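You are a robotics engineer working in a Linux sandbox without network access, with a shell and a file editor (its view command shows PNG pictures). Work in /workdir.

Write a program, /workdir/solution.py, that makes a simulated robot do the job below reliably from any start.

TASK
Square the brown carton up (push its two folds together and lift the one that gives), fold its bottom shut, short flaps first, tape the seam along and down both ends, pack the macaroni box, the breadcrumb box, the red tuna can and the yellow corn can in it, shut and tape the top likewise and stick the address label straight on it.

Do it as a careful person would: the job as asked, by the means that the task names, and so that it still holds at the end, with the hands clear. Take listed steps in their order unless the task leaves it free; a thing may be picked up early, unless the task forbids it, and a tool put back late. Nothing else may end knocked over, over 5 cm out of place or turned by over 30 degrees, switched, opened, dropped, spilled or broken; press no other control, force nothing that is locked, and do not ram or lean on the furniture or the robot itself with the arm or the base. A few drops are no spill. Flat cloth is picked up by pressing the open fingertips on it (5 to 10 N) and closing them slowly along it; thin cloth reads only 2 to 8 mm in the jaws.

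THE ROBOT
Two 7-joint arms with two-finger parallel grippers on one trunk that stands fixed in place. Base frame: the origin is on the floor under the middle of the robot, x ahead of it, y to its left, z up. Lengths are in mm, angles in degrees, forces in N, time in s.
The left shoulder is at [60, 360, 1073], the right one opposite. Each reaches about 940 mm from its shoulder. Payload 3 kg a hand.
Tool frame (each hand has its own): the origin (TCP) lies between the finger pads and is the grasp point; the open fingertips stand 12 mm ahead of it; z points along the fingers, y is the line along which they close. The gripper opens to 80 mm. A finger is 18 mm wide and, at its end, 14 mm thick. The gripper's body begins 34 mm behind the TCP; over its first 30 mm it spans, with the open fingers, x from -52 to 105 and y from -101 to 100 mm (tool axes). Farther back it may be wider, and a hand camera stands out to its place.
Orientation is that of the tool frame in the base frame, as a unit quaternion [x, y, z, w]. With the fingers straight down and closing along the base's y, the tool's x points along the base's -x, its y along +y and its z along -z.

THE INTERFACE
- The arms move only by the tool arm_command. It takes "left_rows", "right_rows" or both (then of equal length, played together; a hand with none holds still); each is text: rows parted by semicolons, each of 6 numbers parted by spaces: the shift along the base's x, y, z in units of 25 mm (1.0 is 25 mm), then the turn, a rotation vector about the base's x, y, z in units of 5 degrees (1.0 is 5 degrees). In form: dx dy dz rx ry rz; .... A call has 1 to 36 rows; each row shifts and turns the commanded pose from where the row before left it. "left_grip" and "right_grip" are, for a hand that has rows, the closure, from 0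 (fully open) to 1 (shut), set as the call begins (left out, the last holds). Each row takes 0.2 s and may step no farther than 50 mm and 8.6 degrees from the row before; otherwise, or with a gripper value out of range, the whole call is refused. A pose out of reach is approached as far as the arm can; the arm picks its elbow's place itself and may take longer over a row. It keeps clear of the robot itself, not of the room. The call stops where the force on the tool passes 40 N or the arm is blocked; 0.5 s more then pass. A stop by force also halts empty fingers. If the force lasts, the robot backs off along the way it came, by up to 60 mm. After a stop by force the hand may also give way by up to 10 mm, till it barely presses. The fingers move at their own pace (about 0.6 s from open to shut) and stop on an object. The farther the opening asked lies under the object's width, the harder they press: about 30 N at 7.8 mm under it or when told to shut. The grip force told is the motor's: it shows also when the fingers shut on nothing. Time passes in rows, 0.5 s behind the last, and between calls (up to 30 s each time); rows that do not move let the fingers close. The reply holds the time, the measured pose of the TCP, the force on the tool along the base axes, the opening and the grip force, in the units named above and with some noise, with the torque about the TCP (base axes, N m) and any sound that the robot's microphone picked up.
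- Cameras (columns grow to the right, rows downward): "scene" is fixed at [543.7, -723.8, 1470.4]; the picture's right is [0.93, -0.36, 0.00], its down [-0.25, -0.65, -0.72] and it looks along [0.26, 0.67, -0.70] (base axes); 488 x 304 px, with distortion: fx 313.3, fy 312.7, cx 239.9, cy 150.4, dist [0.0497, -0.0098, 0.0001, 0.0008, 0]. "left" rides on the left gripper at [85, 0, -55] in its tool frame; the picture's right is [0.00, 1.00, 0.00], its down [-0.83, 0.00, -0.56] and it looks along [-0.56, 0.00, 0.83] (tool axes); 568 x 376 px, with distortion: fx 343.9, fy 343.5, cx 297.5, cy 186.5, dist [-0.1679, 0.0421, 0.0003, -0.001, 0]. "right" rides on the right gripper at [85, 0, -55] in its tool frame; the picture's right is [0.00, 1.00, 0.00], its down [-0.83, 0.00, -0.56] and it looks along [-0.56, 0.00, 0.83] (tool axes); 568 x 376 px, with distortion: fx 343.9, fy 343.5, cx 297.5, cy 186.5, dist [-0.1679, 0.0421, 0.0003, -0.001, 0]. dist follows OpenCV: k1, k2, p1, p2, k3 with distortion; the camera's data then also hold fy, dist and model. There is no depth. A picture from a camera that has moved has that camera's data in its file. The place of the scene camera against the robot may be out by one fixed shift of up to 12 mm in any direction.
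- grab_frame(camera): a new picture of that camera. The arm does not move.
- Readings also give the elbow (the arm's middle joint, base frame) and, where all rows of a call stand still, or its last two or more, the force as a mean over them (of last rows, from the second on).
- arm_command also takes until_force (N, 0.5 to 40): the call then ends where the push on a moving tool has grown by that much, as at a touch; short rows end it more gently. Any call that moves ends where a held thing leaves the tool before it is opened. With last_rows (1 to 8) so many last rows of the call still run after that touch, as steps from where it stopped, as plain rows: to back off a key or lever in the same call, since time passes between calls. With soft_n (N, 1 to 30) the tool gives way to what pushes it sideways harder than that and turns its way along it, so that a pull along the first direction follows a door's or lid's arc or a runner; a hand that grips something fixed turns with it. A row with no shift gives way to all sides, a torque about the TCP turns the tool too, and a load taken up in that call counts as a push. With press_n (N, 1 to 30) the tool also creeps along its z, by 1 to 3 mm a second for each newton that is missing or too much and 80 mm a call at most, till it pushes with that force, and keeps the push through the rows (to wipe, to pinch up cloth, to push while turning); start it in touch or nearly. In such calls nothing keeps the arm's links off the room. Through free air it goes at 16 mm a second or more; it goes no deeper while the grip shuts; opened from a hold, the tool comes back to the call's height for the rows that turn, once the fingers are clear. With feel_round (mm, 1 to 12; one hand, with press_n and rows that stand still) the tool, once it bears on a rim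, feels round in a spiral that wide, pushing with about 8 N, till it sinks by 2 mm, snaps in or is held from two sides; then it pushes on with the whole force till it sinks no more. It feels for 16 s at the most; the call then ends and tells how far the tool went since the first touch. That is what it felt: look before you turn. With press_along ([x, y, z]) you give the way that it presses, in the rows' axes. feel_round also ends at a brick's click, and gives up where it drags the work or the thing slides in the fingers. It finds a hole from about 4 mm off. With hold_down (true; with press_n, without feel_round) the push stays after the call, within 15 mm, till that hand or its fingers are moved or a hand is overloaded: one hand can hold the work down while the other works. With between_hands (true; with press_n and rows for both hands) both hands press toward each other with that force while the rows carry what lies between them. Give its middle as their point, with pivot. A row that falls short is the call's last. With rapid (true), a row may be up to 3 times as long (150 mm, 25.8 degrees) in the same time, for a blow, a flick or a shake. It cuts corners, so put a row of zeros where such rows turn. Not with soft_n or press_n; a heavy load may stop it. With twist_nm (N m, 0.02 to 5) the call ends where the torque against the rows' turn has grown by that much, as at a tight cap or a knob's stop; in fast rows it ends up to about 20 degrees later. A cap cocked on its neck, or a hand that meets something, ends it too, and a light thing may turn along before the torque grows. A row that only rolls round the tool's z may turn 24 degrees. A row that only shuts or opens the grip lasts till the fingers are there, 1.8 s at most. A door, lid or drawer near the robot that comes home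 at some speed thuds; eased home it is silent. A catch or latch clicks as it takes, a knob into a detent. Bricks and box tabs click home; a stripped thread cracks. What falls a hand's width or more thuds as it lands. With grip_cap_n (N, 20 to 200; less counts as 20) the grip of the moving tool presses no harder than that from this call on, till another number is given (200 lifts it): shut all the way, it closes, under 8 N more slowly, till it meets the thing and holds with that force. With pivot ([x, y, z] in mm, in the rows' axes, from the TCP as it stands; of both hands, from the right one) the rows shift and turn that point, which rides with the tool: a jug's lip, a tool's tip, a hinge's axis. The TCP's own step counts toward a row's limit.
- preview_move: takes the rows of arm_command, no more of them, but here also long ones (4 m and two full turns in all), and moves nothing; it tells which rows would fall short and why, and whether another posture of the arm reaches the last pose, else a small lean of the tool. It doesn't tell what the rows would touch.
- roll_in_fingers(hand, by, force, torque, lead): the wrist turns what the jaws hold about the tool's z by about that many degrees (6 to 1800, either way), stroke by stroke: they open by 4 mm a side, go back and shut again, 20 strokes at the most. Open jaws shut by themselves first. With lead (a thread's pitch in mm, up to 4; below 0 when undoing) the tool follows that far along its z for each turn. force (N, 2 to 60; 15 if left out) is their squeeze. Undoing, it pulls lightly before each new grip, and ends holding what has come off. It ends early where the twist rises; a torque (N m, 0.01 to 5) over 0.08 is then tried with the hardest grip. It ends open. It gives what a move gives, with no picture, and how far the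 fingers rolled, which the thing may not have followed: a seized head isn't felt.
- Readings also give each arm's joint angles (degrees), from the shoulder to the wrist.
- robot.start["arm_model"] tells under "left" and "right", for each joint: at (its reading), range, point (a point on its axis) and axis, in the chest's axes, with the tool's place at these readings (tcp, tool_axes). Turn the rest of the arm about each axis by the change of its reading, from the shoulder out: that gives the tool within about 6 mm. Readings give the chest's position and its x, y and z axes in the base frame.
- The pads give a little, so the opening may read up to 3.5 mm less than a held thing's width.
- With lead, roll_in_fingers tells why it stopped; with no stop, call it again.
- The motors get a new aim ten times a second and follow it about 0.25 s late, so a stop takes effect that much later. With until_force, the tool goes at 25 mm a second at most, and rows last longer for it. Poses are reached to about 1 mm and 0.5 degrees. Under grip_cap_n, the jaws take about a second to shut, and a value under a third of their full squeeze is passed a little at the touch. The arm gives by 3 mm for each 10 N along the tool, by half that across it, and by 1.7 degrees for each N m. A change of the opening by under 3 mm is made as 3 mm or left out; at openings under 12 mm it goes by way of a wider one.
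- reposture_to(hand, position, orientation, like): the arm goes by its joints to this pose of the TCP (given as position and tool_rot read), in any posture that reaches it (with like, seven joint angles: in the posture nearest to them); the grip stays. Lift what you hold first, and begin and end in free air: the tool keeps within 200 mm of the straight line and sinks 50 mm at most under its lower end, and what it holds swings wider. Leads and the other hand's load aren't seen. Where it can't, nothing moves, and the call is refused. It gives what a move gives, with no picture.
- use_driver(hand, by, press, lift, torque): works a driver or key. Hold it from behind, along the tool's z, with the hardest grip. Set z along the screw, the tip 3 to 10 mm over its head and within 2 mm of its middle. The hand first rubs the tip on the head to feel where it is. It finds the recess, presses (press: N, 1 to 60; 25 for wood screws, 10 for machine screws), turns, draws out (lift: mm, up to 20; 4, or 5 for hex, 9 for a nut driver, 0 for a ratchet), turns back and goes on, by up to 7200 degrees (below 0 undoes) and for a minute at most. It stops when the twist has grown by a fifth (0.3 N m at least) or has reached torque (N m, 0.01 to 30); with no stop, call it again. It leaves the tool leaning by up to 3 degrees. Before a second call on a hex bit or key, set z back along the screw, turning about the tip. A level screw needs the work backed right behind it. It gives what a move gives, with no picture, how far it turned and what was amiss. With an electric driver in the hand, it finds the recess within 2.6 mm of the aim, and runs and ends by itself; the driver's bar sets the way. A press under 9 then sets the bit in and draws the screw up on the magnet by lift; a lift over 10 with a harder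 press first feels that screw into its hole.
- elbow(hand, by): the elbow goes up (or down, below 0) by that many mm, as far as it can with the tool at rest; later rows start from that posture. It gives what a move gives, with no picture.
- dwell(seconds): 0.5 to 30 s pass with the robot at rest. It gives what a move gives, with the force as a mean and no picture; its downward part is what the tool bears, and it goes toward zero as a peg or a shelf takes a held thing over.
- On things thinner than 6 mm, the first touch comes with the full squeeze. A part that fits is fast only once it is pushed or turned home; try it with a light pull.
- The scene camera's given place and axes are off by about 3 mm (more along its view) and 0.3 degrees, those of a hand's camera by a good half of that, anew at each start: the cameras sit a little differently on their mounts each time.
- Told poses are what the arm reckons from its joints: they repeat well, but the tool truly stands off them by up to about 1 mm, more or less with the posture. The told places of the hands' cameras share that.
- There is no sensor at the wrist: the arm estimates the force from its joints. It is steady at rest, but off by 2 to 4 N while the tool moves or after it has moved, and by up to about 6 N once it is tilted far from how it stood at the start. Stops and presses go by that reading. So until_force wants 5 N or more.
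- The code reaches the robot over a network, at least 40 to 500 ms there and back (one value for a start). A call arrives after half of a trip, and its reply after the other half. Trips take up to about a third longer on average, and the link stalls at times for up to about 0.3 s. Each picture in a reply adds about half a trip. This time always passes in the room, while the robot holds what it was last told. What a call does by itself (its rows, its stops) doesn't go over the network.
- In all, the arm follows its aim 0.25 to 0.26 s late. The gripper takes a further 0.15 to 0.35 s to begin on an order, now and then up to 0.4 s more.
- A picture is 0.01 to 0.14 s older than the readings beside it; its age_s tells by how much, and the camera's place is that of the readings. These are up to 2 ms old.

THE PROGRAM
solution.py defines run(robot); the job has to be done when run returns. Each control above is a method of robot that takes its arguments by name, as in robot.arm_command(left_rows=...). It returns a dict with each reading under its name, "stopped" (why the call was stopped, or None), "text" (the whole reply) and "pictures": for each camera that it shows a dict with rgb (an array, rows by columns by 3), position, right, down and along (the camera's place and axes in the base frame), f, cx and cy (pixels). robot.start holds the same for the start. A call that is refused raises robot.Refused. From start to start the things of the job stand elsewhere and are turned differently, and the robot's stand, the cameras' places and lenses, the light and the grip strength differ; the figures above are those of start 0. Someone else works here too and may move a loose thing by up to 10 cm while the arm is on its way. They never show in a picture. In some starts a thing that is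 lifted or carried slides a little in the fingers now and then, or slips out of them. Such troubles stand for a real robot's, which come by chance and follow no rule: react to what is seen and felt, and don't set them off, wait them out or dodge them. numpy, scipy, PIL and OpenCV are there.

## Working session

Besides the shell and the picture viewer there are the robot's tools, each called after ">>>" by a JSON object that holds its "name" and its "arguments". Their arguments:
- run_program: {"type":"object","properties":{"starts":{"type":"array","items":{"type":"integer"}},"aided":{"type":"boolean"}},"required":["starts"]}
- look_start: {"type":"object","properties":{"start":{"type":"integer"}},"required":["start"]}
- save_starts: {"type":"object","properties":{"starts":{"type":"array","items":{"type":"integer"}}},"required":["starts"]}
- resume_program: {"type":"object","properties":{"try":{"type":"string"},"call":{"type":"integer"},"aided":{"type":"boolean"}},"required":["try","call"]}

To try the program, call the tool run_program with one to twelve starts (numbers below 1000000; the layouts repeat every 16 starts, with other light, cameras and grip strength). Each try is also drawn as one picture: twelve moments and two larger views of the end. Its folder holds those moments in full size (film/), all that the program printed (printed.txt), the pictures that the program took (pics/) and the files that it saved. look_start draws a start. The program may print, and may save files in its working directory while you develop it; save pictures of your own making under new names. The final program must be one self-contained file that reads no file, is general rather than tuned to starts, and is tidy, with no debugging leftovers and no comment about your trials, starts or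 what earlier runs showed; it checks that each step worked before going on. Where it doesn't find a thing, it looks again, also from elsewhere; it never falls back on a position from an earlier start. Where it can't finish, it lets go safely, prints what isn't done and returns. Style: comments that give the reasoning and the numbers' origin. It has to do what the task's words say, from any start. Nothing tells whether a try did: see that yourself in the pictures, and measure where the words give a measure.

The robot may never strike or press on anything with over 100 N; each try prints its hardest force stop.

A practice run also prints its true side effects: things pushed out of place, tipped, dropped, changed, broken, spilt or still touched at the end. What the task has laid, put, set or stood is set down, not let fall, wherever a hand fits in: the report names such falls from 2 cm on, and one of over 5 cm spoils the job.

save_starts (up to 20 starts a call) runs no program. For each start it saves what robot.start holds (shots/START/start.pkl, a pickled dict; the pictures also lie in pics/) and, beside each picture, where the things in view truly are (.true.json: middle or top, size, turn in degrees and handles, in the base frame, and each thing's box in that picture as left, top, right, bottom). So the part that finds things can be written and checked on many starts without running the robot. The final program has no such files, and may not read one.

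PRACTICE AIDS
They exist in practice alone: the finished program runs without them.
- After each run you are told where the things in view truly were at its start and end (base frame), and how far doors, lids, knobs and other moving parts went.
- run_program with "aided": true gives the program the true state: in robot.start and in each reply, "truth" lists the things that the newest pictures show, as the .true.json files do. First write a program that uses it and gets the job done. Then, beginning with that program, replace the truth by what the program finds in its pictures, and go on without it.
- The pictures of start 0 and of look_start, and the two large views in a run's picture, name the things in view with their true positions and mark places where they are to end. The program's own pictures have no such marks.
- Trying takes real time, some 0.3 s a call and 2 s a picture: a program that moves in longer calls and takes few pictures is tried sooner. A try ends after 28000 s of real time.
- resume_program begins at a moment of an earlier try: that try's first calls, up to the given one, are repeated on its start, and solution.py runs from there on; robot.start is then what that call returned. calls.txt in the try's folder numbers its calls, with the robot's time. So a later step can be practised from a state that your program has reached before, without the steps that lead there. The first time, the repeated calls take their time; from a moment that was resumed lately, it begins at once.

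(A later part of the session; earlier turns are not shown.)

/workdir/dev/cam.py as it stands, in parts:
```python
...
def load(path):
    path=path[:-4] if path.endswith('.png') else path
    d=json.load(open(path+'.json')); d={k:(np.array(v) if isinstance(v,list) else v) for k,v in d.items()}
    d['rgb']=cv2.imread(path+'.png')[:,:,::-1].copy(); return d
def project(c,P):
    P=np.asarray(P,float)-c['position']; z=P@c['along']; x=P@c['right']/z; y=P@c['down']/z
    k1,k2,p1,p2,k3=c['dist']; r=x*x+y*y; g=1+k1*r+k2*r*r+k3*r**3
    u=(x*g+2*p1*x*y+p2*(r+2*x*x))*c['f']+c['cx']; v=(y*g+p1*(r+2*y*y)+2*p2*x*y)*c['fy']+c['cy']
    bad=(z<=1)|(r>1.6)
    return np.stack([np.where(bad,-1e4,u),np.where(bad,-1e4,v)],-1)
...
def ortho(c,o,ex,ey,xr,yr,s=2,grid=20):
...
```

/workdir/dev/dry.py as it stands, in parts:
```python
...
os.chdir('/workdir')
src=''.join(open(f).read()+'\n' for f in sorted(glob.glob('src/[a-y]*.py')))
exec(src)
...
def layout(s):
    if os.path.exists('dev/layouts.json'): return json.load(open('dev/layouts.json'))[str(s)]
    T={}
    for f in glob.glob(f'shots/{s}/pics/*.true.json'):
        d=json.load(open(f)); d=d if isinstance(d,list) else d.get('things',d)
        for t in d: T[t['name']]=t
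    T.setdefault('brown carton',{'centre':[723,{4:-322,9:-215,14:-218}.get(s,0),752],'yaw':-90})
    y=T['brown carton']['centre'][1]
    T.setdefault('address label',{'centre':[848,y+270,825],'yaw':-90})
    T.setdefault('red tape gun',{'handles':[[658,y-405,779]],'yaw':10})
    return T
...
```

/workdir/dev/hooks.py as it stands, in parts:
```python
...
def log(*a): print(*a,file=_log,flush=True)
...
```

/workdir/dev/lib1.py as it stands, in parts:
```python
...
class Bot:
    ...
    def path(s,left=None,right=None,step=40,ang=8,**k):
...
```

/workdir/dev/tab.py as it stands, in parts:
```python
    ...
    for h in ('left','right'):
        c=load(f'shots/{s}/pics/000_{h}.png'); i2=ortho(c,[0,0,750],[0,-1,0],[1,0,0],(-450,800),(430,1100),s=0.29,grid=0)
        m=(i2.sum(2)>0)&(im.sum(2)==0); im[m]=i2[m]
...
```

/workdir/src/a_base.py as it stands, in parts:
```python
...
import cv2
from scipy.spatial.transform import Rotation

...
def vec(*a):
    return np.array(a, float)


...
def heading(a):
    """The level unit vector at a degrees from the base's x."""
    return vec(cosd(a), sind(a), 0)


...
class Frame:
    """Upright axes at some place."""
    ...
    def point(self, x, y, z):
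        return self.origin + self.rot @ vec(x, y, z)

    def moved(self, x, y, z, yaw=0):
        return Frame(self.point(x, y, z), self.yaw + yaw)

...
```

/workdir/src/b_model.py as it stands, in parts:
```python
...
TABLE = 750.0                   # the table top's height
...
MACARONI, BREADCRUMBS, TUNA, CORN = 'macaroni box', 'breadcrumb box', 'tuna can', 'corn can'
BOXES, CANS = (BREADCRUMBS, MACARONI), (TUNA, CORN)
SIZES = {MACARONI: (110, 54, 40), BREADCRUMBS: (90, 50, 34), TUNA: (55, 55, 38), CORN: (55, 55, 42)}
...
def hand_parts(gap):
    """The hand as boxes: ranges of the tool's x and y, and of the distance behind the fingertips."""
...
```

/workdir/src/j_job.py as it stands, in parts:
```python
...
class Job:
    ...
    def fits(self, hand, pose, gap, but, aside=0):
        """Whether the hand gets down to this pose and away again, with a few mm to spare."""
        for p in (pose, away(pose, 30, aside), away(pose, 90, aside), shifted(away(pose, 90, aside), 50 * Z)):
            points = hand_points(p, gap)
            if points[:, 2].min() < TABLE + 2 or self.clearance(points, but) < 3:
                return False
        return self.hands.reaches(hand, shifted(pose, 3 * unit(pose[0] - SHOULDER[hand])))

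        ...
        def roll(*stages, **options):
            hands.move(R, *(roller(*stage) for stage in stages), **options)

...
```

View /tmp/m.png

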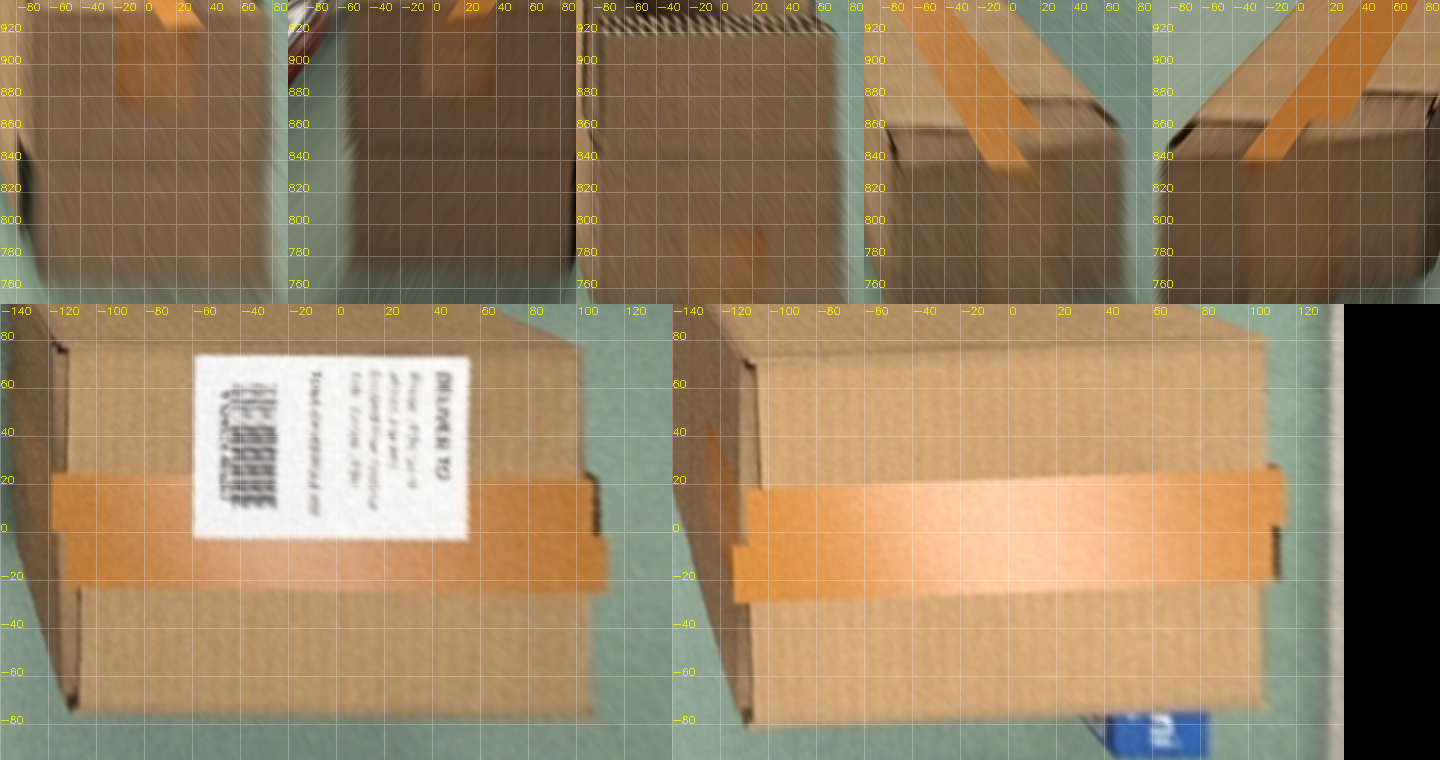

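```bash
cd /workdir && cat > /tmp/col.py <<'EOF'
import sys,glob,json; sys.path.insert(0,'dev')
from cam import *
np.set_printoptions(precision=2)
S={}
for s in range(16):
  for h in ('left','right','scene'):
    c=load(f'shots/{s}/pics/000_{h}'); d=json.load(open(f'shots/{s}/pics/000_{h}.true.json')); d=d if isinstance(d,list) else d.get('things',d)
    im=cv2.GaussianBlur(c['rgb'].astype(np.float32),(0,0),0.7)+4
    a=np.log(im[...,0]/im[...,1]); b=np.log(im[...,2]/im[...,1]); v=np.log(im[...,1])
    g=(a<-0.12)&(b<0.08)&(b>-0.35)&(im[...,1]>50)
    t=np.array([np.median(a[g]),np.median(b[g]),np.median(v[g])]); S.setdefault('table '+h,[]).append(t)
    F=np.dstack([a,b,v])-t
    def at(n,P):
        uv=project(c,np.array(P,float).reshape(-1,3)).round().astype(int)
        for u,w in uv:
            if 0<=u<im.shape[1] and 0<=w<im.shape[0]*(0.7 if h!='scene' else 1): S.setdefault(n,[]).append(F[w,u])
    for th in d:
        n=th['name']; p=np.array(th['centre'],float); y=np.radians(th.get('yaw',0)); e=np.array([np.cos(y),np.sin(y),0]); f=np.array([-e[1],e[0],0])
        if h=='scene': continue
        if n=='brown carton back wall': at('carton',[p+[i,j,1] for i in(-30,0,30) for j in (-40,0,40)])
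        if n.endswith(' box'): at(n,[p+e*i+f*j+[0,0,18] for i in(-35,0,35) for j in (-17,17)])
        if n.endswith(' can'):
            w=c['position']-p; w[2]=0
            if np.linalg.norm(w)>120: w/=np.linalg.norm(w); at(n,[p+27*(w*np.cos(k)+np.cross(w,[0,0,1])*np.sin(k)) for k in (-.6,-.3,0,.3,.6)])
            at('lid',[p+[i,j,20] for i in(-15,0,15) for j in(-15,0,15)])
        if n=='red tape gun':
            H=np.array(th['handles'][0]); at('handle',[H+e*i+[0,0,10] for i in (-40,0,40)]); at('hub',[H+e*131+f*(26+j)+[0,0,29] for j in(-25,25)]); at('roll',[H+e*131+f*(26+j)+[0,0,27] for j in(-46,46)])
        if n=='address label': at('label',[p+e*i+f*j for i in(-34,34) for j in(-30,0,30)])
        if n=='label feeder': at('feeder',[p+e*i+[0,0,36] for i in(-50,50)])
    if h=='right': at('floor',[[x,y,750] for x in (470,500) for y in (-400,-300,-200)])
for n,v in S.items():
    v=np.array(v); print('%-16s'%n,len(v),*[np.percentile(v[:,k],[2,15,50,85,98]) for k in range(3)])
EOF
python3 /tmp/col.py; cat shots/0/pics/000_left.json | head -c 600; python3 -c "
import pickle; s=pickle.load(open('/workdir/shots/0/start.pkl','rb')); print({k:(type(v).__name__) for k,v in s['pictures']['left'].items()})"
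```

```text
{"position": [430.0, 127.5, 1048.3], "right": [0.0024, 1.0, 0.0007], "down": [0.8266, -0.0023, 0.5628], "along": [0.5628, -0.0007, -0.8266], "f": 343.9, "cx": 297.5, "cy": 186.5, "fy": 343.5, "dist": [-0.1679, 0.0421, 0.0003, -0.001, 0], "model": "radial", "age_s": 0.043}{'position': 'ndarray', 'right': 'ndarray', 'down': 'ndarray', 'along': 'ndarray', 'f': 'float', 'cx': 'float', 'cy': 'float', 'fy': 'float', 'dist': 'ndarray', 'model': 'str', 'age_s': 'float', 'rgb': 'ndarray'}Traceback (most recent call last):
  File "/tmp/col.py", line 18, in <module>
    n=th['name']; p=np.array(th['centre'],float); y=np.radians(th.get('yaw',0)); e=np.array([np.cos(y),np.sin(y),0]); f=np.array([-e[1],e[0],0])
                             ~~^^^^^^^^^^
KeyError: 'centre'
```

```bash
cd /workdir && sed -i "s/    for th in d:/    for th in [x for x in d if 'centre' in x]:/" /tmp/col.py && python3 /tmp/col.py
```

```text
table left       16 [-0.24 -0.19 -0.16 -0.14 -0.13] [-0.16 -0.12 -0.08 -0.05 -0.  ] [4.93 4.98 5.11 5.21 5.32]
red tuna can     88 [0.11 0.14 0.57 0.89 1.15] [-0.07 -0.05 -0.01  0.07  0.09] [-1.34 -1.1  -0.69 -0.23  0.05]
yellow corn can  85 [0.12 0.15 0.28 0.33 0.39] [-1.19 -1.   -0.75  0.05  0.09] [-0.7  -0.45 -0.23  0.06  0.34]
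carton           108 [0.36 0.37 0.38 0.4  0.46] [-0.42 -0.22 -0.21 -0.2  -0.19] [-0.29 -0.21 -0.15 -0.06  0.65]
table right      16 [-0.19 -0.19 -0.15 -0.14 -0.13] [-0.15 -0.12 -0.09 -0.04  0.02] [4.28 4.83 4.93 5.12 5.2 ]
lid              281 [0.08 0.13 0.16 0.18 0.23] [-0.03  0.07  0.09  0.15  0.24] [-0.79 -0.53 -0.06  0.3   0.47]
floor            81 [0.2  0.22 0.23 0.25 0.32] [-0.21 -0.02 -0.01  0.01  0.02] [-0.63 -0.43 -0.24 -0.06  0.65]
table scene      16 [-0.2  -0.19 -0.16 -0.14 -0.13] [-0.15 -0.13 -0.09 -0.05 -0.04] [4.67 4.76 4.89 5.04 5.08]
handle           16 [0.78 0.83 0.95 1.1  1.17] [0.04 0.05 0.07 0.08 0.09] [-0.9  -0.81 -0.53 -0.41 -0.35]
macaroni box     15 [-0.66 -0.6  -0.13  0.05  0.09] [0.22 0.32 0.46 0.66 0.67] [-0.49 -0.44 -0.16  0.16  0.3 ]
breadcrumb box   5 [0.61 0.63 0.64 0.66 0.67] [-1.04 -1.02 -0.97 -0.87 -0.83] [-0.35 -0.34 -0.19 -0.17 -0.16]
label            11 [0.13 0.13 0.14 0.17 0.18] [0.06 0.07 0.1  0.12 0.12] [0.21 0.3  0.39 0.43 0.5 ]
hub              5 [0.95 1.   1.1  1.17 1.2 ] [0.02 0.04 0.07 0.07 0.08] [-0.96 -0.9  -0.8  -0.74 -0.69]
roll             5 [0.49 0.52 0.57 0.6  0.61] [-0.61 -0.58 -0.52 -0.42 -0.41] [-0.38 -0.37 -0.34 -0.29 -0.25]
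```

```bash
cd /workdir && cat > /tmp/col2.py <<'EOF'
import sys,glob,json; sys.path.insert(0,'dev')
from cam import *
np.set_printoptions(precision=2)
out=[]
for f in sorted(glob.glob('runs/031_start11/pics/*_left.png')):
    c=load(f); im=cv2.GaussianBlur(c['rgb'].astype(np.float32),(0,0),0.7)+4
    a=np.log(im[...,0]/im[...,1]); b=np.log(im[...,2]/im[...,1]); v=np.log(im[...,1])
    g=(a<-0.08)&(b<0.08)&(b>-0.35)&(im[...,1]>40)
    print(f[-12:-9],'%.3f %.3f %.2f %.2f'%(np.median(a[g]),np.median(b[g]),np.median(v[g]),g.mean()),end=' | ')
fs=['runs/031_start11/pics/%s.png'%n for n in ('116_left','170_right','234_left','268_right')]+['runs/029_start2/pics/002_left.png','runs/029_start6/pics/003_right.png']
for f in fs:
    c=load(f); im=cv2.GaussianBlur(c['rgb'].astype(np.float32),(0,0),0.7)+4
    a=np.log(im[...,0]/im[...,1]); b=np.log(im[...,2]/im[...,1])
    g=(a<-0.08)&(b<0.08)&(b>-0.35)&(im[...,1]>40)
    a=a-np.median(a[g])-0.14; b=b-np.median(b[g])-0.09
    A=cv2.applyColorMap(np.clip((a+0.25)/0.8*255,0,255).astype(np.uint8),cv2.COLORMAP_TURBO)
    B=cv2.applyColorMap(np.clip((-b+0.2)/1.0*255,0,255).astype(np.uint8),cv2.COLORMAP_TURBO)
    out.append(np.hstack([A,B]))
M=np.vstack([np.hstack(out[i:i+2]) for i in (0,2,4)])
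bar=cv2.applyColorMap(np.tile(np.linspace(0,255,568).astype(np.uint8),(20,4)),cv2.COLORMAP_TURBO)
for k in range(4):
    for t in np.arange(0,1,0.125): cv2.putText(bar,'%.2f'%((t*0.8-0.25) if k%2==0 else -(t-0.2)),(int(k*568+t*568),14),0,0.45,(255,255,255),1)
cv2.imwrite('/tmp/m.png',cv2.resize(np.vstack([M,bar]),None,fx=0.8,fy=0.8,interpolation=cv2.INTER_AREA))
EOF
python3 /tmp/col2.py
```

```text
116 -0.136 -0.128 5.01 0.22 | 125 -0.137 -0.129 4.98 0.22 | 169 -0.138 -0.125 5.11 0.25 | 188 -0.135 -0.127 5.06 0.27 | 196 -0.137 -0.128 5.02 0.25 | 218 -0.137 -0.129 5.03 0.26 | 234 -0.137 -0.129 5.01 0.26 | 238 -0.130 -0.126 5.13 0.37 | 251 -0.137 -0.128 4.98 0.27 | 254 -0.136 -0.128 5.13 0.20 | 267 -0.137 -0.126 5.11 0.27 | 281 -0.137 -0.126 5.09 0.29 | 322 -0.140 -0.124 4.97 0.34 | 325 -0.139 -0.124 5.02 0.38 | 349 -0.140 -0.123 5.00 0.34 | 
```

View /tmp/m.png

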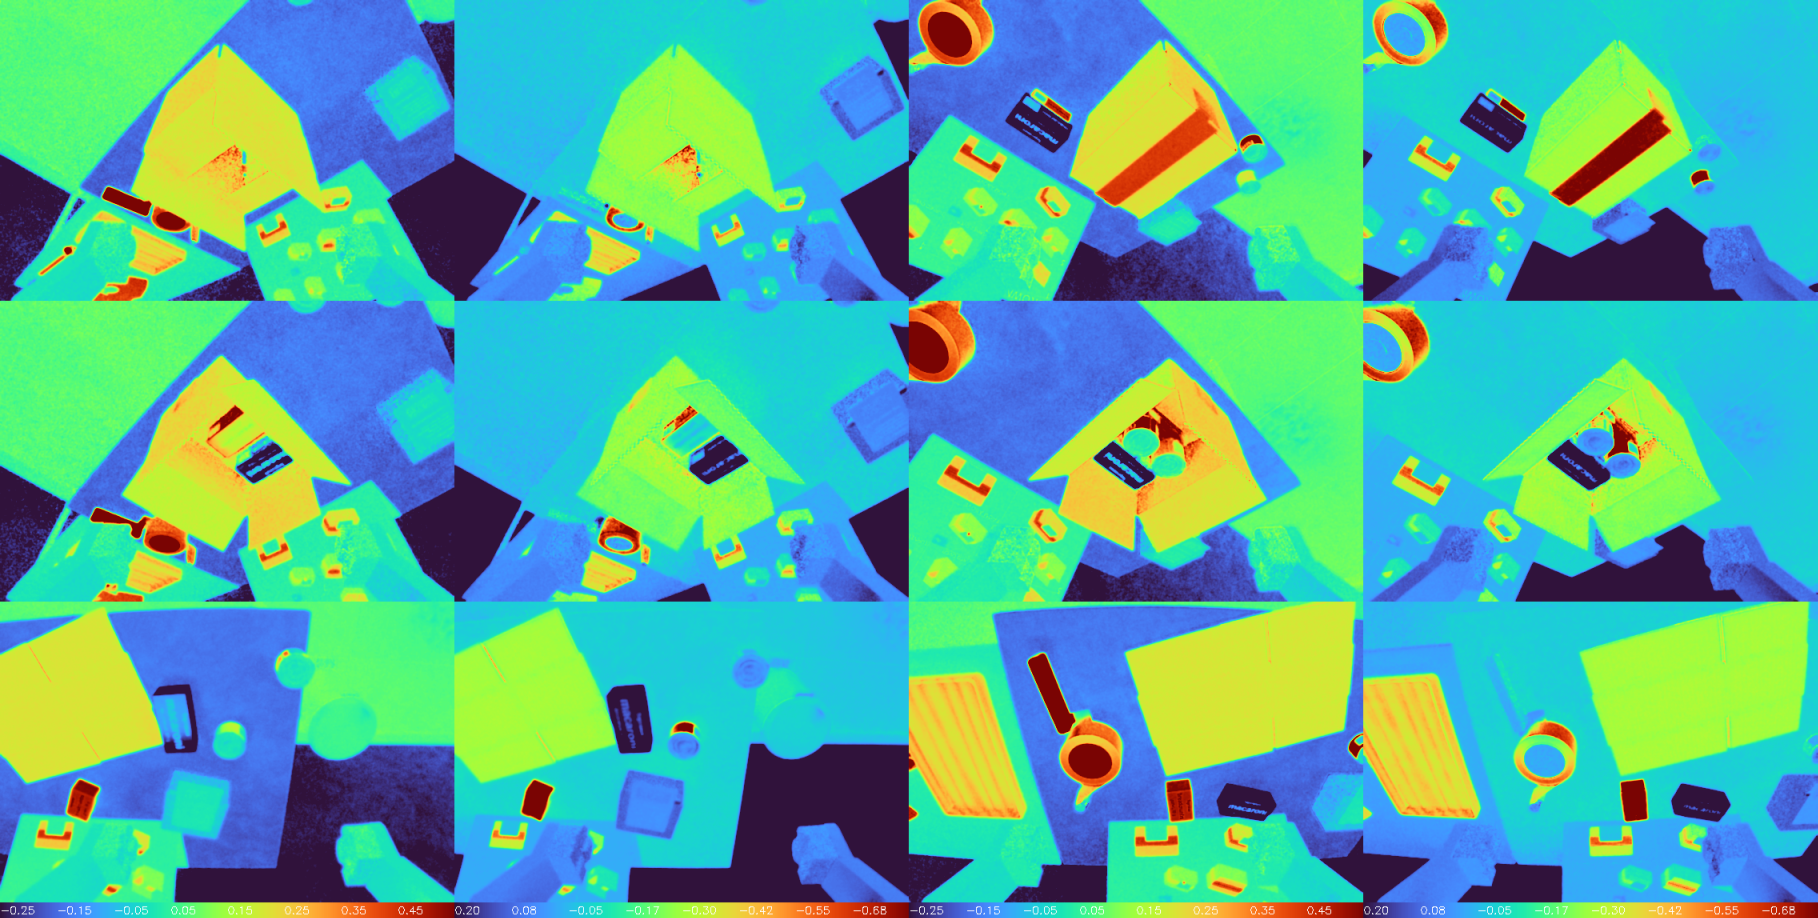

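```bash
cd /workdir && cat > src/c_sight.py <<'EOF'
class View:
    """One picture: its camera, and which of its pixels have which colour."""

    def __init__(self, picture, tint, hands):
        """tint is the table's colour in this camera; hands are the (pose, gap) of those that may hide things."""
        self.position = np.array(picture['position'])
        self.axes = np.array([picture[axis] for axis in ('right', 'down', 'along')])
        self.matrix = np.array([[picture['f'], 0, picture['cx']], [0, picture['fy'], picture['cy']], [0, 0, 1]])
        self.dist = np.array(picture['dist'], float)
        self.rgb = picture['rgb'].astype(np.float32)
        self.open = np.ones(self.rgb.shape[:2], np.uint8)
        for (p, rot), gap in hands:
            for (x0, x1), (y0, y1), (d0, d1) in hand_parts(gap):
                part = box((x0 - 4, x1 + 4), (y0 - 4, y1 + 4), (8 - d1, 15 - d0)) @ rot.T + p
                if self.ideal(part)[1].min() > 20:
                    cv2.fillConvexPoly(self.open, cv2.convexHull(self.project(part).astype(np.int32)), 0)

        # Against white, the table has red and blue of -0.14 and -0.09; card has 0.24 and -0.30, the floor
        # 0.09 and -0.10, tape 0.4 and -0.6. The limits lie between such neighbours.
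        red, blue, light = self.tones(picture)
        red, blue = red - tint[0] - 0.14, blue - tint[1] - 0.09
        self.warmth = red - blue
        table = (red < -0.07) & (blue < 0.02) & (blue > -0.3)
        brown = (red > 0.12) & (blue < -0.2)
        self.masks = {'table': table, 'not table': ~table, 'brown': brown,
                      'metal': ~table & ~(brown & (red < 0.33) & (blue > -0.42)),
                      'blue': blue > 0.12, 'orange': (red > 0.33) & (blue < -0.75),
                      'red': (red > 0.4) & (blue > -0.3), 'yellow': (red > 0) & (red < 0.3) & (blue < -0.6),
                      'white': (abs(red) < 0.07) & (abs(blue) < 0.12) & (light > tint[2] - 0.5)}
        for colour in ('blue', 'orange', 'white'):      # closed over the print on them
            self.masks[colour] = cv2.morphologyEx(np.uint8(self.masks[colour]), cv2.MORPH_CLOSE, np.ones((5, 5)))

    @staticmethod
    def tones(picture):
        """Logarithms of red over green and of blue over green, which shade leaves alone, and of green."""
        r, g, b = np.log(cv2.GaussianBlur(picture['rgb'].astype(np.float32), (0, 0), 0.8) + 4).transpose(2, 0, 1)
        return r - g, b - g, g

    @staticmethod
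    def tint(picture):
        """The table's tones: it is the least red of all that isn't blue."""
        red, blue, light = View.tones(picture)
        table = (blue < 0.12) & (blue - red < 0.25) & (light > np.median(light) - 0.7)
        table &= red < np.percentile(red[table], 8) + 0.05
        return [np.median(tone[table]) for tone in (red, blue, light)]

    def ideal(self, points):
        """Places in a picture without distortion, in focal lengths, and depths."""
        local = (points - self.position) @ self.axes.T
        return local[..., :2] / np.maximum(local[..., 2:], 1), local[..., 2]

    def project(self, points):
        x, y = np.moveaxis(self.ideal(points)[0], -1, 0)
        k1, k2, p1, p2, k3 = self.dist
        r2 = np.minimum(x * x + y * y, 1.5)         # the lens's formula only holds up to the picture's corners
        gain = 1 + r2 * (k1 + r2 * (k2 + r2 * k3)) + 2 * (p1 * y + p2 * x) * (r2 < 1.5)
        bent = np.stack([x * gain + p2 * r2, y * gain + p1 * r2], -1)
        return np.clip(bent * self.matrix.diagonal()[:2] + self.matrix[:2, 2], -9999, 9999)

    def on_level(self, pixel, z):
        x, y = cv2.undistortPoints(np.array([[pixel]], float), self.matrix, self.dist)[0, 0]
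        ray = vec(x, y, 1) @ self.axes
        return self.position + ray * (z - self.position[2]) / min(ray[2], -0.01)

    @staticmethod
    def sample(image, pixels):
        """The image's values at a table of pixels; 0 outside it."""
        return cv2.remap(np.float32(image), np.float32(pixels), None, cv2.INTER_LINEAR)

    def spots(self, colour, z):
        """Where patches of a colour lie, if they are at this height; the largest first."""
        mask = cv2.morphologyEx(np.uint8(self.masks[colour]) & self.open, cv2.MORPH_OPEN, np.ones((2, 2)))
        _, _, stats, middles = cv2.connectedComponentsWithStats(mask)
        return [self.on_level(middles[i], z) for i in 1 + np.argsort(-stats[1:, 4]) if stats[i, 4] > 15]

    def silhouette(self, parts):
        """Points about 5 px apart on the outline of convex parts, as weights of the parts' corners, and
        the outline's outward normals there."""
        corners = np.vstack(parts)
        ideal, pick = np.float32(self.ideal(corners)[0] * self.matrix[0, 0]), np.eye(len(corners))
        weights, steps, first = [], [], 0
        covered = np.zeros(self.open.shape, np.uint8)
        for part in parts:
            hull = first + cv2.convexHull(ideal[first:first + len(part)], returnPoints=False)[:, 0]
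            ring = []
            for a, b in zip(hull, np.roll(hull, -1)):
                count = 1 + int(min(np.linalg.norm(ideal[b] - ideal[a]) / 5, 150))
                edge = [pick[a] + (pick[b] - pick[a]) * (i + 0.5) / count for i in range(count)]
                ring += [pick[a], *edge]
                weights += edge
                steps += [(pick[b] - pick[a]) / 100] * count
            cv2.fillPoly(covered, [np.int32(self.project(ring @ corners).round())], 1)
            first += len(part)
        weights = np.array(weights)
        pixels = self.project(weights @ corners)
        normals = (self.project((weights + steps) @ corners) - pixels)[:, ::-1] * (1, -1)
        normals /= np.linalg.norm(normals, axis=1, keepdims=True) + 1e-9
        keep = (self.sample(covered, [pixels + 3 * normals])[0] < 0.5) & (self.sample(self.open, [pixels])[0] > 0.9)
        return weights[keep], pixels[keep], normals[keep]

    def edges(self, colours, pixels, normals, reach):
        """For each point, how far along its normal the nearest end of one of these colours lies, whether
        there is one within reach, and whether the colour is there just inside the point."""
        offsets = np.arange(-reach - 3, reach + 4)
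        lines = pixels[:, None] + offsets[:, None] * normals[:, None]
        profiles = np.array([self.sample(self.masks[colour], lines) for colour in colours])
        windows = np.lib.stride_tricks.sliding_window_view
        steps = (windows(profiles, 7, -1) @ vec(1, 1, 1, 0, -1, -1, -1) / 3).max(0)
        steps *= windows(self.sample(self.open, lines), 7, -1).min(-1)
        best = (steps - 0.25 * abs(offsets[3:-3]) / reach).argmax(1)
        # A mask ends early or late in a blurred edge; the true one lies half way between the colours.
        across = offsets[3 + best][:, None] + np.arange(-3, 3.1, 0.5)
        shades = self.sample(self.rgb, pixels[:, None] + across[..., None] * normals[:, None])
        contrast = shades[:, :1] - shades[:, -1:]
        inner = ((shades - shades[:, -1:]) * contrast).sum(-1) / ((contrast ** 2).sum(-1) + 1)
        edge = across[:, 0] + 0.5 * inner.clip(0, 1).sum(1) - 0.25
        return edge, steps[np.arange(len(best)), best] > 0.6, profiles[:, :, reach:reach + 2].max((0, 2)) > 0.5


def box(x, y, z):
    return np.array([(a, b, c) for a in x for b in y for c in z], float)


def disc(x, y, radius, z):
    return np.array([vec(x, y, c) + radius * heading(a) for a in range(0, 360, 15) for c in z])


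class Fit:
    """A shape, moved about on its level until its outline lies on the edges of its colours.

    shape(*extras) gives convex parts in its own axes; extras are (expected value, spread).
    """

    def __init__(self, views, shape, colours, guess, extras=(), reaches=(24, 12, 6, 4)):
        self.views, self.shape, self.colours, self.z = views, shape, colours, guess.origin[2]
        # The last values shift each picture: the cameras' places are out by about 2 px.
        expected = [(guess.origin[0], 200), (guess.origin[1], 200), (guess.yaw, 90), *extras] + [(0, 0.4)] * 2 * len(views)
        self.expected, self.spreads = np.array(expected, float).T
        self.values, self.count = self.expected, 3 + len(extras)
        for reach in reaches:
            matches = self.match(reach)
            self.values = least_squares(self.misfit, self.values, loss='cauchy', f_scale=reach / 5, x_scale='jac',
                                        args=(matches,), max_nfev=8).x
        self.match(2)
        self.frame, self.extras = self.place(self.values), self.values[3:self.count]

    def place(self, values):
        return Frame((values[0], values[1], self.z), values[2])

    def parts(self, values):
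        frame = self.place(values)
        return [part @ frame.rot.T + frame.origin for part in self.shape(*values[3:self.count])]

    def match(self, reach):
        """Pair the outline with edges. Of the outline in view, the share edged has an edge near it, and
        the share filled has the colour inside it."""
        matches, counts = [], np.zeros(3)
        for i, view in enumerate(self.views):
            weights, pixels, normals = view.silhouette(self.parts(self.values))
            if len(pixels):
                shift = self.values[self.count + 2 * i:][:2]
                edge, found, filled = view.edges(self.colours, pixels + shift, normals, reach)
                goals = pixels + shift + edge[:, None] * normals
                matches.append((i, weights[found], normals[found], goals[found]))
                counts += len(found), found.sum(), filled.sum()
        self.points = counts[0]
        self.edged, self.filled = counts[1:] / max(counts[0], 20)
        return matches

    def misfit(self, values, matches):
        corners = np.vstack(self.parts(values))
        misses = [((self.views[i].project(weights @ corners) + values[self.count + 2 * i:][:2] - goals) * normals).sum(1)
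                  for i, weights, normals, goals in matches]
        # Split a hundredfold, the expectations stay small enough for the robust loss not to drop them.
        return np.concatenate(misses + [np.repeat((values - self.expected) / self.spreads / 10, 100)])
EOF
sed -i 's/^from scipy.spatial.transform import Rotation/from scipy.optimize import least_squares\nfrom scipy.spatial.transform import Rotation/' src/a_base.py
cat > dev/vis.py <<'EOF'
import sys,glob,json,pickle,os,time
os.chdir('/workdir'); sys.path.insert(0,'dev')
exec(''.join(open(f).read()+'\n' for f in sorted(glob.glob('src/[a-y]*.py'))))
from cam import load
np.set_printoptions(precision=1,suppress=True,linewidth=200)
def mkview(f,tint=None,gap=80,other=None):
    c=load(f); hands=[]
    if 'scene' not in f:
        y=c['right']; x=-0.83*c['down']-0.56*c['along']; x/=np.linalg.norm(x); rot=np.column_stack([x,y,np.cross(x,y)])
        hands=[((c['position']-rot@vec(85,0,-55),rot),gap)]
    return View(c,tint or View.tint(c),hands+([other] if other else []))
def draw(v,fits,scale=1,crop=False):
    im=np.ascontiguousarray(np.uint8(v.rgb[:,:,::-1])); im[v.open==0]=im[v.open==0]//2+[60,0,60]
    im=cv2.resize(im,None,fx=scale,fy=scale,interpolation=cv2.INTER_CUBIC); allp=[]
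    for f in fits:
        w,p,n=v.silhouette(f.parts(f.values))
        if not len(p): continue
        if v in f.views: p=p+f.values[f.count+2*f.views.index(v):][:2]
        e,ok,fl=v.edges(f.colours,p,n,2); allp.append(p)
        for q,o in zip(p,ok): cv2.circle(im,tuple(int(t) for t in (q+0.5)*scale),1,(255,255,0) if o else (0,0,255),-1)
    return im
def sheet(ims,cols,out='/tmp/m.png'):
    H=max(i.shape[0] for i in ims); W=max(i.shape[1] for i in ims); M=np.zeros((-(-len(ims)//cols)*H,cols*W,3),np.uint8)
    for k,im in enumerate(ims): M[k//cols*H:k//cols*H+im.shape[0],k%cols*W:k%cols*W+im.shape[1]]=im
    cv2.imwrite(out,M)
def shot(s):
    T={}
    for f in glob.glob(f'shots/{s}/pics/*.true.json'):
        d=json.load(open(f)); d=d if isinstance(d,list) else d.get('things',d)
        for t in d: T[t['name']]=t
    return [mkview(f'shots/{s}/pics/000_{h}.png') for h in (L,R)],T
EOF
cat > /tmp/t1.py <<'EOF'
exec(open('/workdir/dev/vis.py').read())
TN={MACARONI:'macaroni box',BREADCRUMBS:'breadcrumb box',TUNA:'red tuna can',CORN:'yellow corn can'}
ims=[]
for s in range(16):
    views,T=shot(s); fits=[]; o=[]; t0=time.time()
    def go(n,shape,col,tr,**k):
        f=Fit(views,shape,col,tr.moved(5,-4,0,4),**k); fits.append(f)
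        if f.points>15: o.append('%s %s %.1f (%d %.2f %.2f)%s'%(n[:4],(f.frame.origin-tr.origin)[:2],f.frame.yaw-tr.yaw if 'can' not in n else 0,f.points,f.edged,f.filled,f.extras if len(f.extras) else ''))
    if 'brown carton' in T:
        t=T['brown carton']; go('flat',lambda:[box((-125.5,125.5),(-186,186),(0,11))],['brown'],Frame((t['centre'][0],t['centre'][1],TABLE),t['yaw']+90).moved(0,-75,0))
    for n in SIZES:
        if TN[n] not in T: continue
        t=T[TN[n]]; l,w,h=SIZES[n]; tr=Frame(vec(*t['centre'])-Z*h/2,t['yaw'])
        go(n,(lambda h=h:[disc(0,0,27.5,(0,h))]) if n in CANS else (lambda l=l,w=w,h=h:[box((-l/2,l/2),(-w/2,w/2),(0,h))]),{MACARONI:['blue','not table'],BREADCRUMBS:['orange','not table']}.get(n,['metal']),tr,reaches=(12,6,4))
    print(s,'%.1fs'%(time.time()-t0),' | '.join(o))
    if s in(2,5,8): ims+=[draw(v,fits,1.5) for v in views]
sheet(ims,2)
EOF
python3 /tmp/t1.py
```

```text
0 0.4s flat [ 0.6 -4.2] 1.0 (228 0.86 0.89) | maca [-2.6 -1.4] 0.5 (40 0.95 1.00) | brea [-3.8  0.4] -1.3 (65 0.85 1.00) | tuna [-0.7 -0.2] 0.0 (68 1.00 1.00) | corn [ 0.1 -0.8] 0.0 (92 0.88 1.00)
1 0.4s flat [ 4.6 -1. ] 2.0 (227 0.93 0.87) | maca [-1.8  3.2] -0.4 (35 0.97 1.00) | brea [-0.1  1.9] 1.7 (57 0.79 1.00) | tuna [0.2 3. ] 0.0 (56 1.00 1.00) | corn [0.2 2.2] 0.0 (59 0.98 1.00)
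2 0.4s flat [ 3.  -3.1] 1.6 (271 0.76 0.72) | maca [ 0.7 -0.1] 0.1 (132 0.96 1.00) | brea [-4.6  1. ] -0.4 (69 0.90 1.00) | tuna [ 0.8 -1.3] 0.0 (52 0.71 1.00) | corn [-0.3 -0.6] 0.0 (92 0.90 1.00)
3 0.4s flat [ 0.1 -6.9] 0.9 (271 0.85 0.86) | maca [-5.5 -3.1] -2.6 (28 0.82 1.00) | brea [-5.8 -1.6] 0.5 (78 0.92 1.00) | tuna [-0.8 -0. ] 0.0 (53 1.00 1.00) | corn [1.  0.1] 0.0 (54 1.00 1.00)
4 0.3s maca [-3.6 -3.6] -0.4 (36 0.94 1.00) | brea [ 1.  -2.8] -1.1 (28 0.93 1.00) | tuna [-0.8 -5.4] 0.0 (55 0.73 0.96) | corn [-1.7 -5.4] 0.0 (55 1.00 1.00)
5 0.4s flat [ 2.4 -0.1] 1.6 (250 0.96 0.90) | brea [-2.2  1.9] -0.4 (82 0.88 1.00) | tuna [-1.3  4.5] 0.0 (90 0.98 1.00) | corn [0.4 3.7] 0.0 (56 1.00 1.00)
6 0.5s flat [ 0.2 -3.9] 0.9 (244 0.89 0.81) | maca [-2.3  0.5] 0.5 (87 0.98 1.00) | brea [-4.2  0.1] -2.0 (59 0.97 0.98) | tuna [-1.9  0.1] 0.0 (80 0.99 1.00) | corn [-2.2 -0.6] 0.0 (60 0.98 0.98)
7 0.4s flat [ 0.9 -4.5] 2.3 (179 0.84 0.80) | maca [-0.7  2.7] 0.3 (54 0.96 0.96) | brea [-1.8 -0.1] -0.4 (26 0.88 1.00) | tuna [-0.3  1.6] 0.0 (107 1.00 1.00) | corn [1.3 1. ] 0.0 (59 1.00 1.00)
8 0.4s flat [ 0.2 -5.3] 0.9 (279 0.80 0.87) | maca [-0.2 -0.7] 0.0 (47 0.85 1.00) | brea [ 3.2 -1.1] 1.2 (74 0.95 1.00) | tuna [-0.2 -0.5] 0.0 (80 1.00 1.00) | corn [3.2 1. ] 0.0 (44 0.95 1.00)
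9 0.2s maca [1.6 0.7] -0.4 (19 0.95 0.95) | brea [-1.6 -0. ] -0.1 (43 0.98 1.00) | tuna [1.5 3.2] 0.0 (20 0.95 1.00)
10 0.4s flat [ 4.  -5.8] 1.8 (225 0.90 0.91) | maca [-0.1 -1.7] -0.8 (23 1.00 1.00) | brea [-0.   1.3] 3.2 (45 0.78 1.00) | tuna [ 0.1 -1.9] 0.0 (91 0.97 1.00) | corn [ 0.5 -2.3] 0.0 (91 0.99 1.00)
11 0.4s flat [-0.7 -2.7] 1.0 (303 0.92 0.86) | maca [-1.1 -0.8] 0.9 (56 0.96 1.00) | brea [-1.6 -0.5] -0.3 (88 0.94 1.00) | tuna [-0.1  0. ] 0.0 (33 0.97 1.00) | corn [-0.2 -1.8] 0.0 (54 1.00 1.00)
12 0.4s flat [ 0.8 -3.1] 2.0 (206 0.89 0.83) | maca [-6.4  1.4] 0.1 (57 0.91 1.00) | brea [-10.3   1.8] -1.6 (64 0.69 1.00) | tuna [-1.9  0.4] 0.0 (107 1.00 1.00) | corn [-1.6 -1.1] 0.0 (71 0.99 0.99)
13 0.3s flat [-1.9 -7.9] 0.3 (249 0.82 0.86) | maca [ 1.4 -4. ] 0.3 (34 0.88 1.00) | brea [ 0.5 -2.6] 0.6 (72 0.97 1.00) | tuna [-0.3 -1.7] 0.0 (57 1.00 1.00) | corn [-1.3 -1.2] 0.0 (106 0.98 1.00)
14 0.2s maca [5.5 2.4] -0.3 (45 0.98 1.00) | brea [6.1 0.7] -2.2 (44 0.95 1.00) | corn [1.8 3.2] 0.0 (56 0.98 1.00)
15 0.3s flat [ 1.3 -3.2] 2.2 (223 0.89 0.81) | maca [-3.4  0.1] 1.3 (35 1.00 1.00) | brea [-4.5  1.6] -0.5 (58 0.90 1.00) | tuna [-3.6  2. ] 0.0 (33 1.00 1.00) | corn [-2.   0.4] 0.0 (89 0.92 1.00)
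```

View /tmp/m.png

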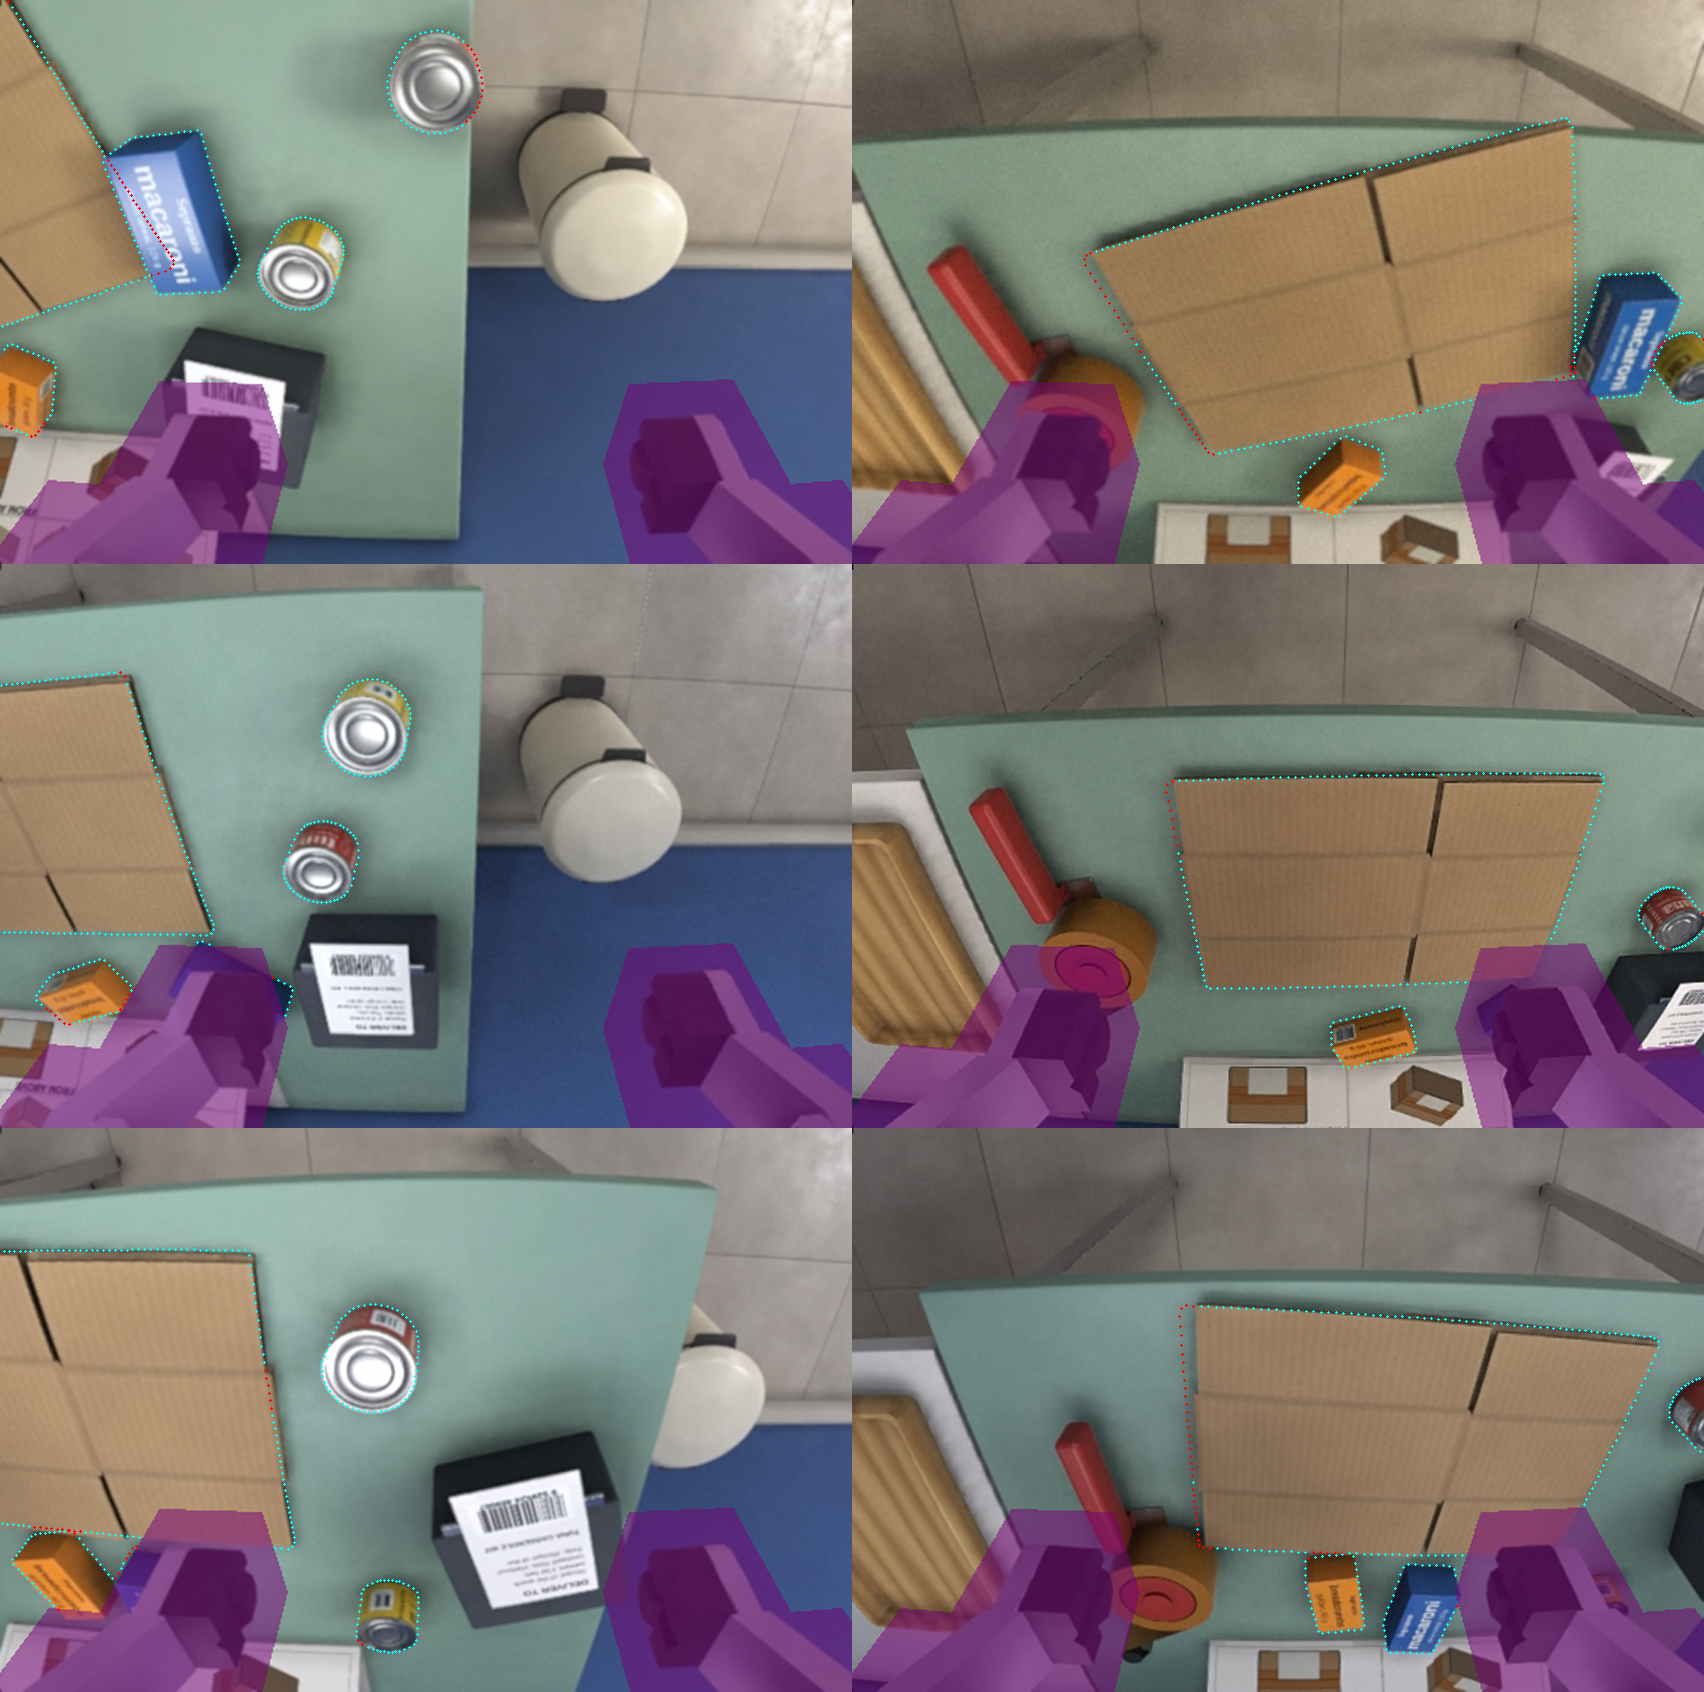

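```bash
cd /workdir && cat > /tmp/t2.py <<'EOF'
exec(open('/workdir/dev/vis.py').read())
ims=[]
fs=[f'shots/{s}/pics/000_{h}.png' for s,h in ((4,L),(5,L),(8,L),(11,R))]+['runs/031_start11/pics/349_left.png','runs/031_start11/pics/350_right.png']
for f in fs:
    c=load(f); v=mkview(f); 
    # ortho on the plane x_tool=9 (finger's face toward the camera)
    y=c['right']; x=-0.83*c['down']-0.56*c['along']; x/=np.linalg.norm(x); rot=np.column_stack([x,y,np.cross(x,y)]); p=c['position']-rot@vec(85,0,-55)
    from cam import ortho
    a=ortho(c,p+9*x,y,rot[:,2],(25,70),(-35,25),s=7,grid=5); b=ortho(c,p+9*x,-y,rot[:,2],(25,70),(-35,25),s=7,grid=5)
    ims+=[np.uint8(255*(a/255)**0.6),np.uint8(255*(b/255)**0.6)]
sheet(ims,6)
EOF
python3 /tmp/t2.py
```

```text
(no output)
```

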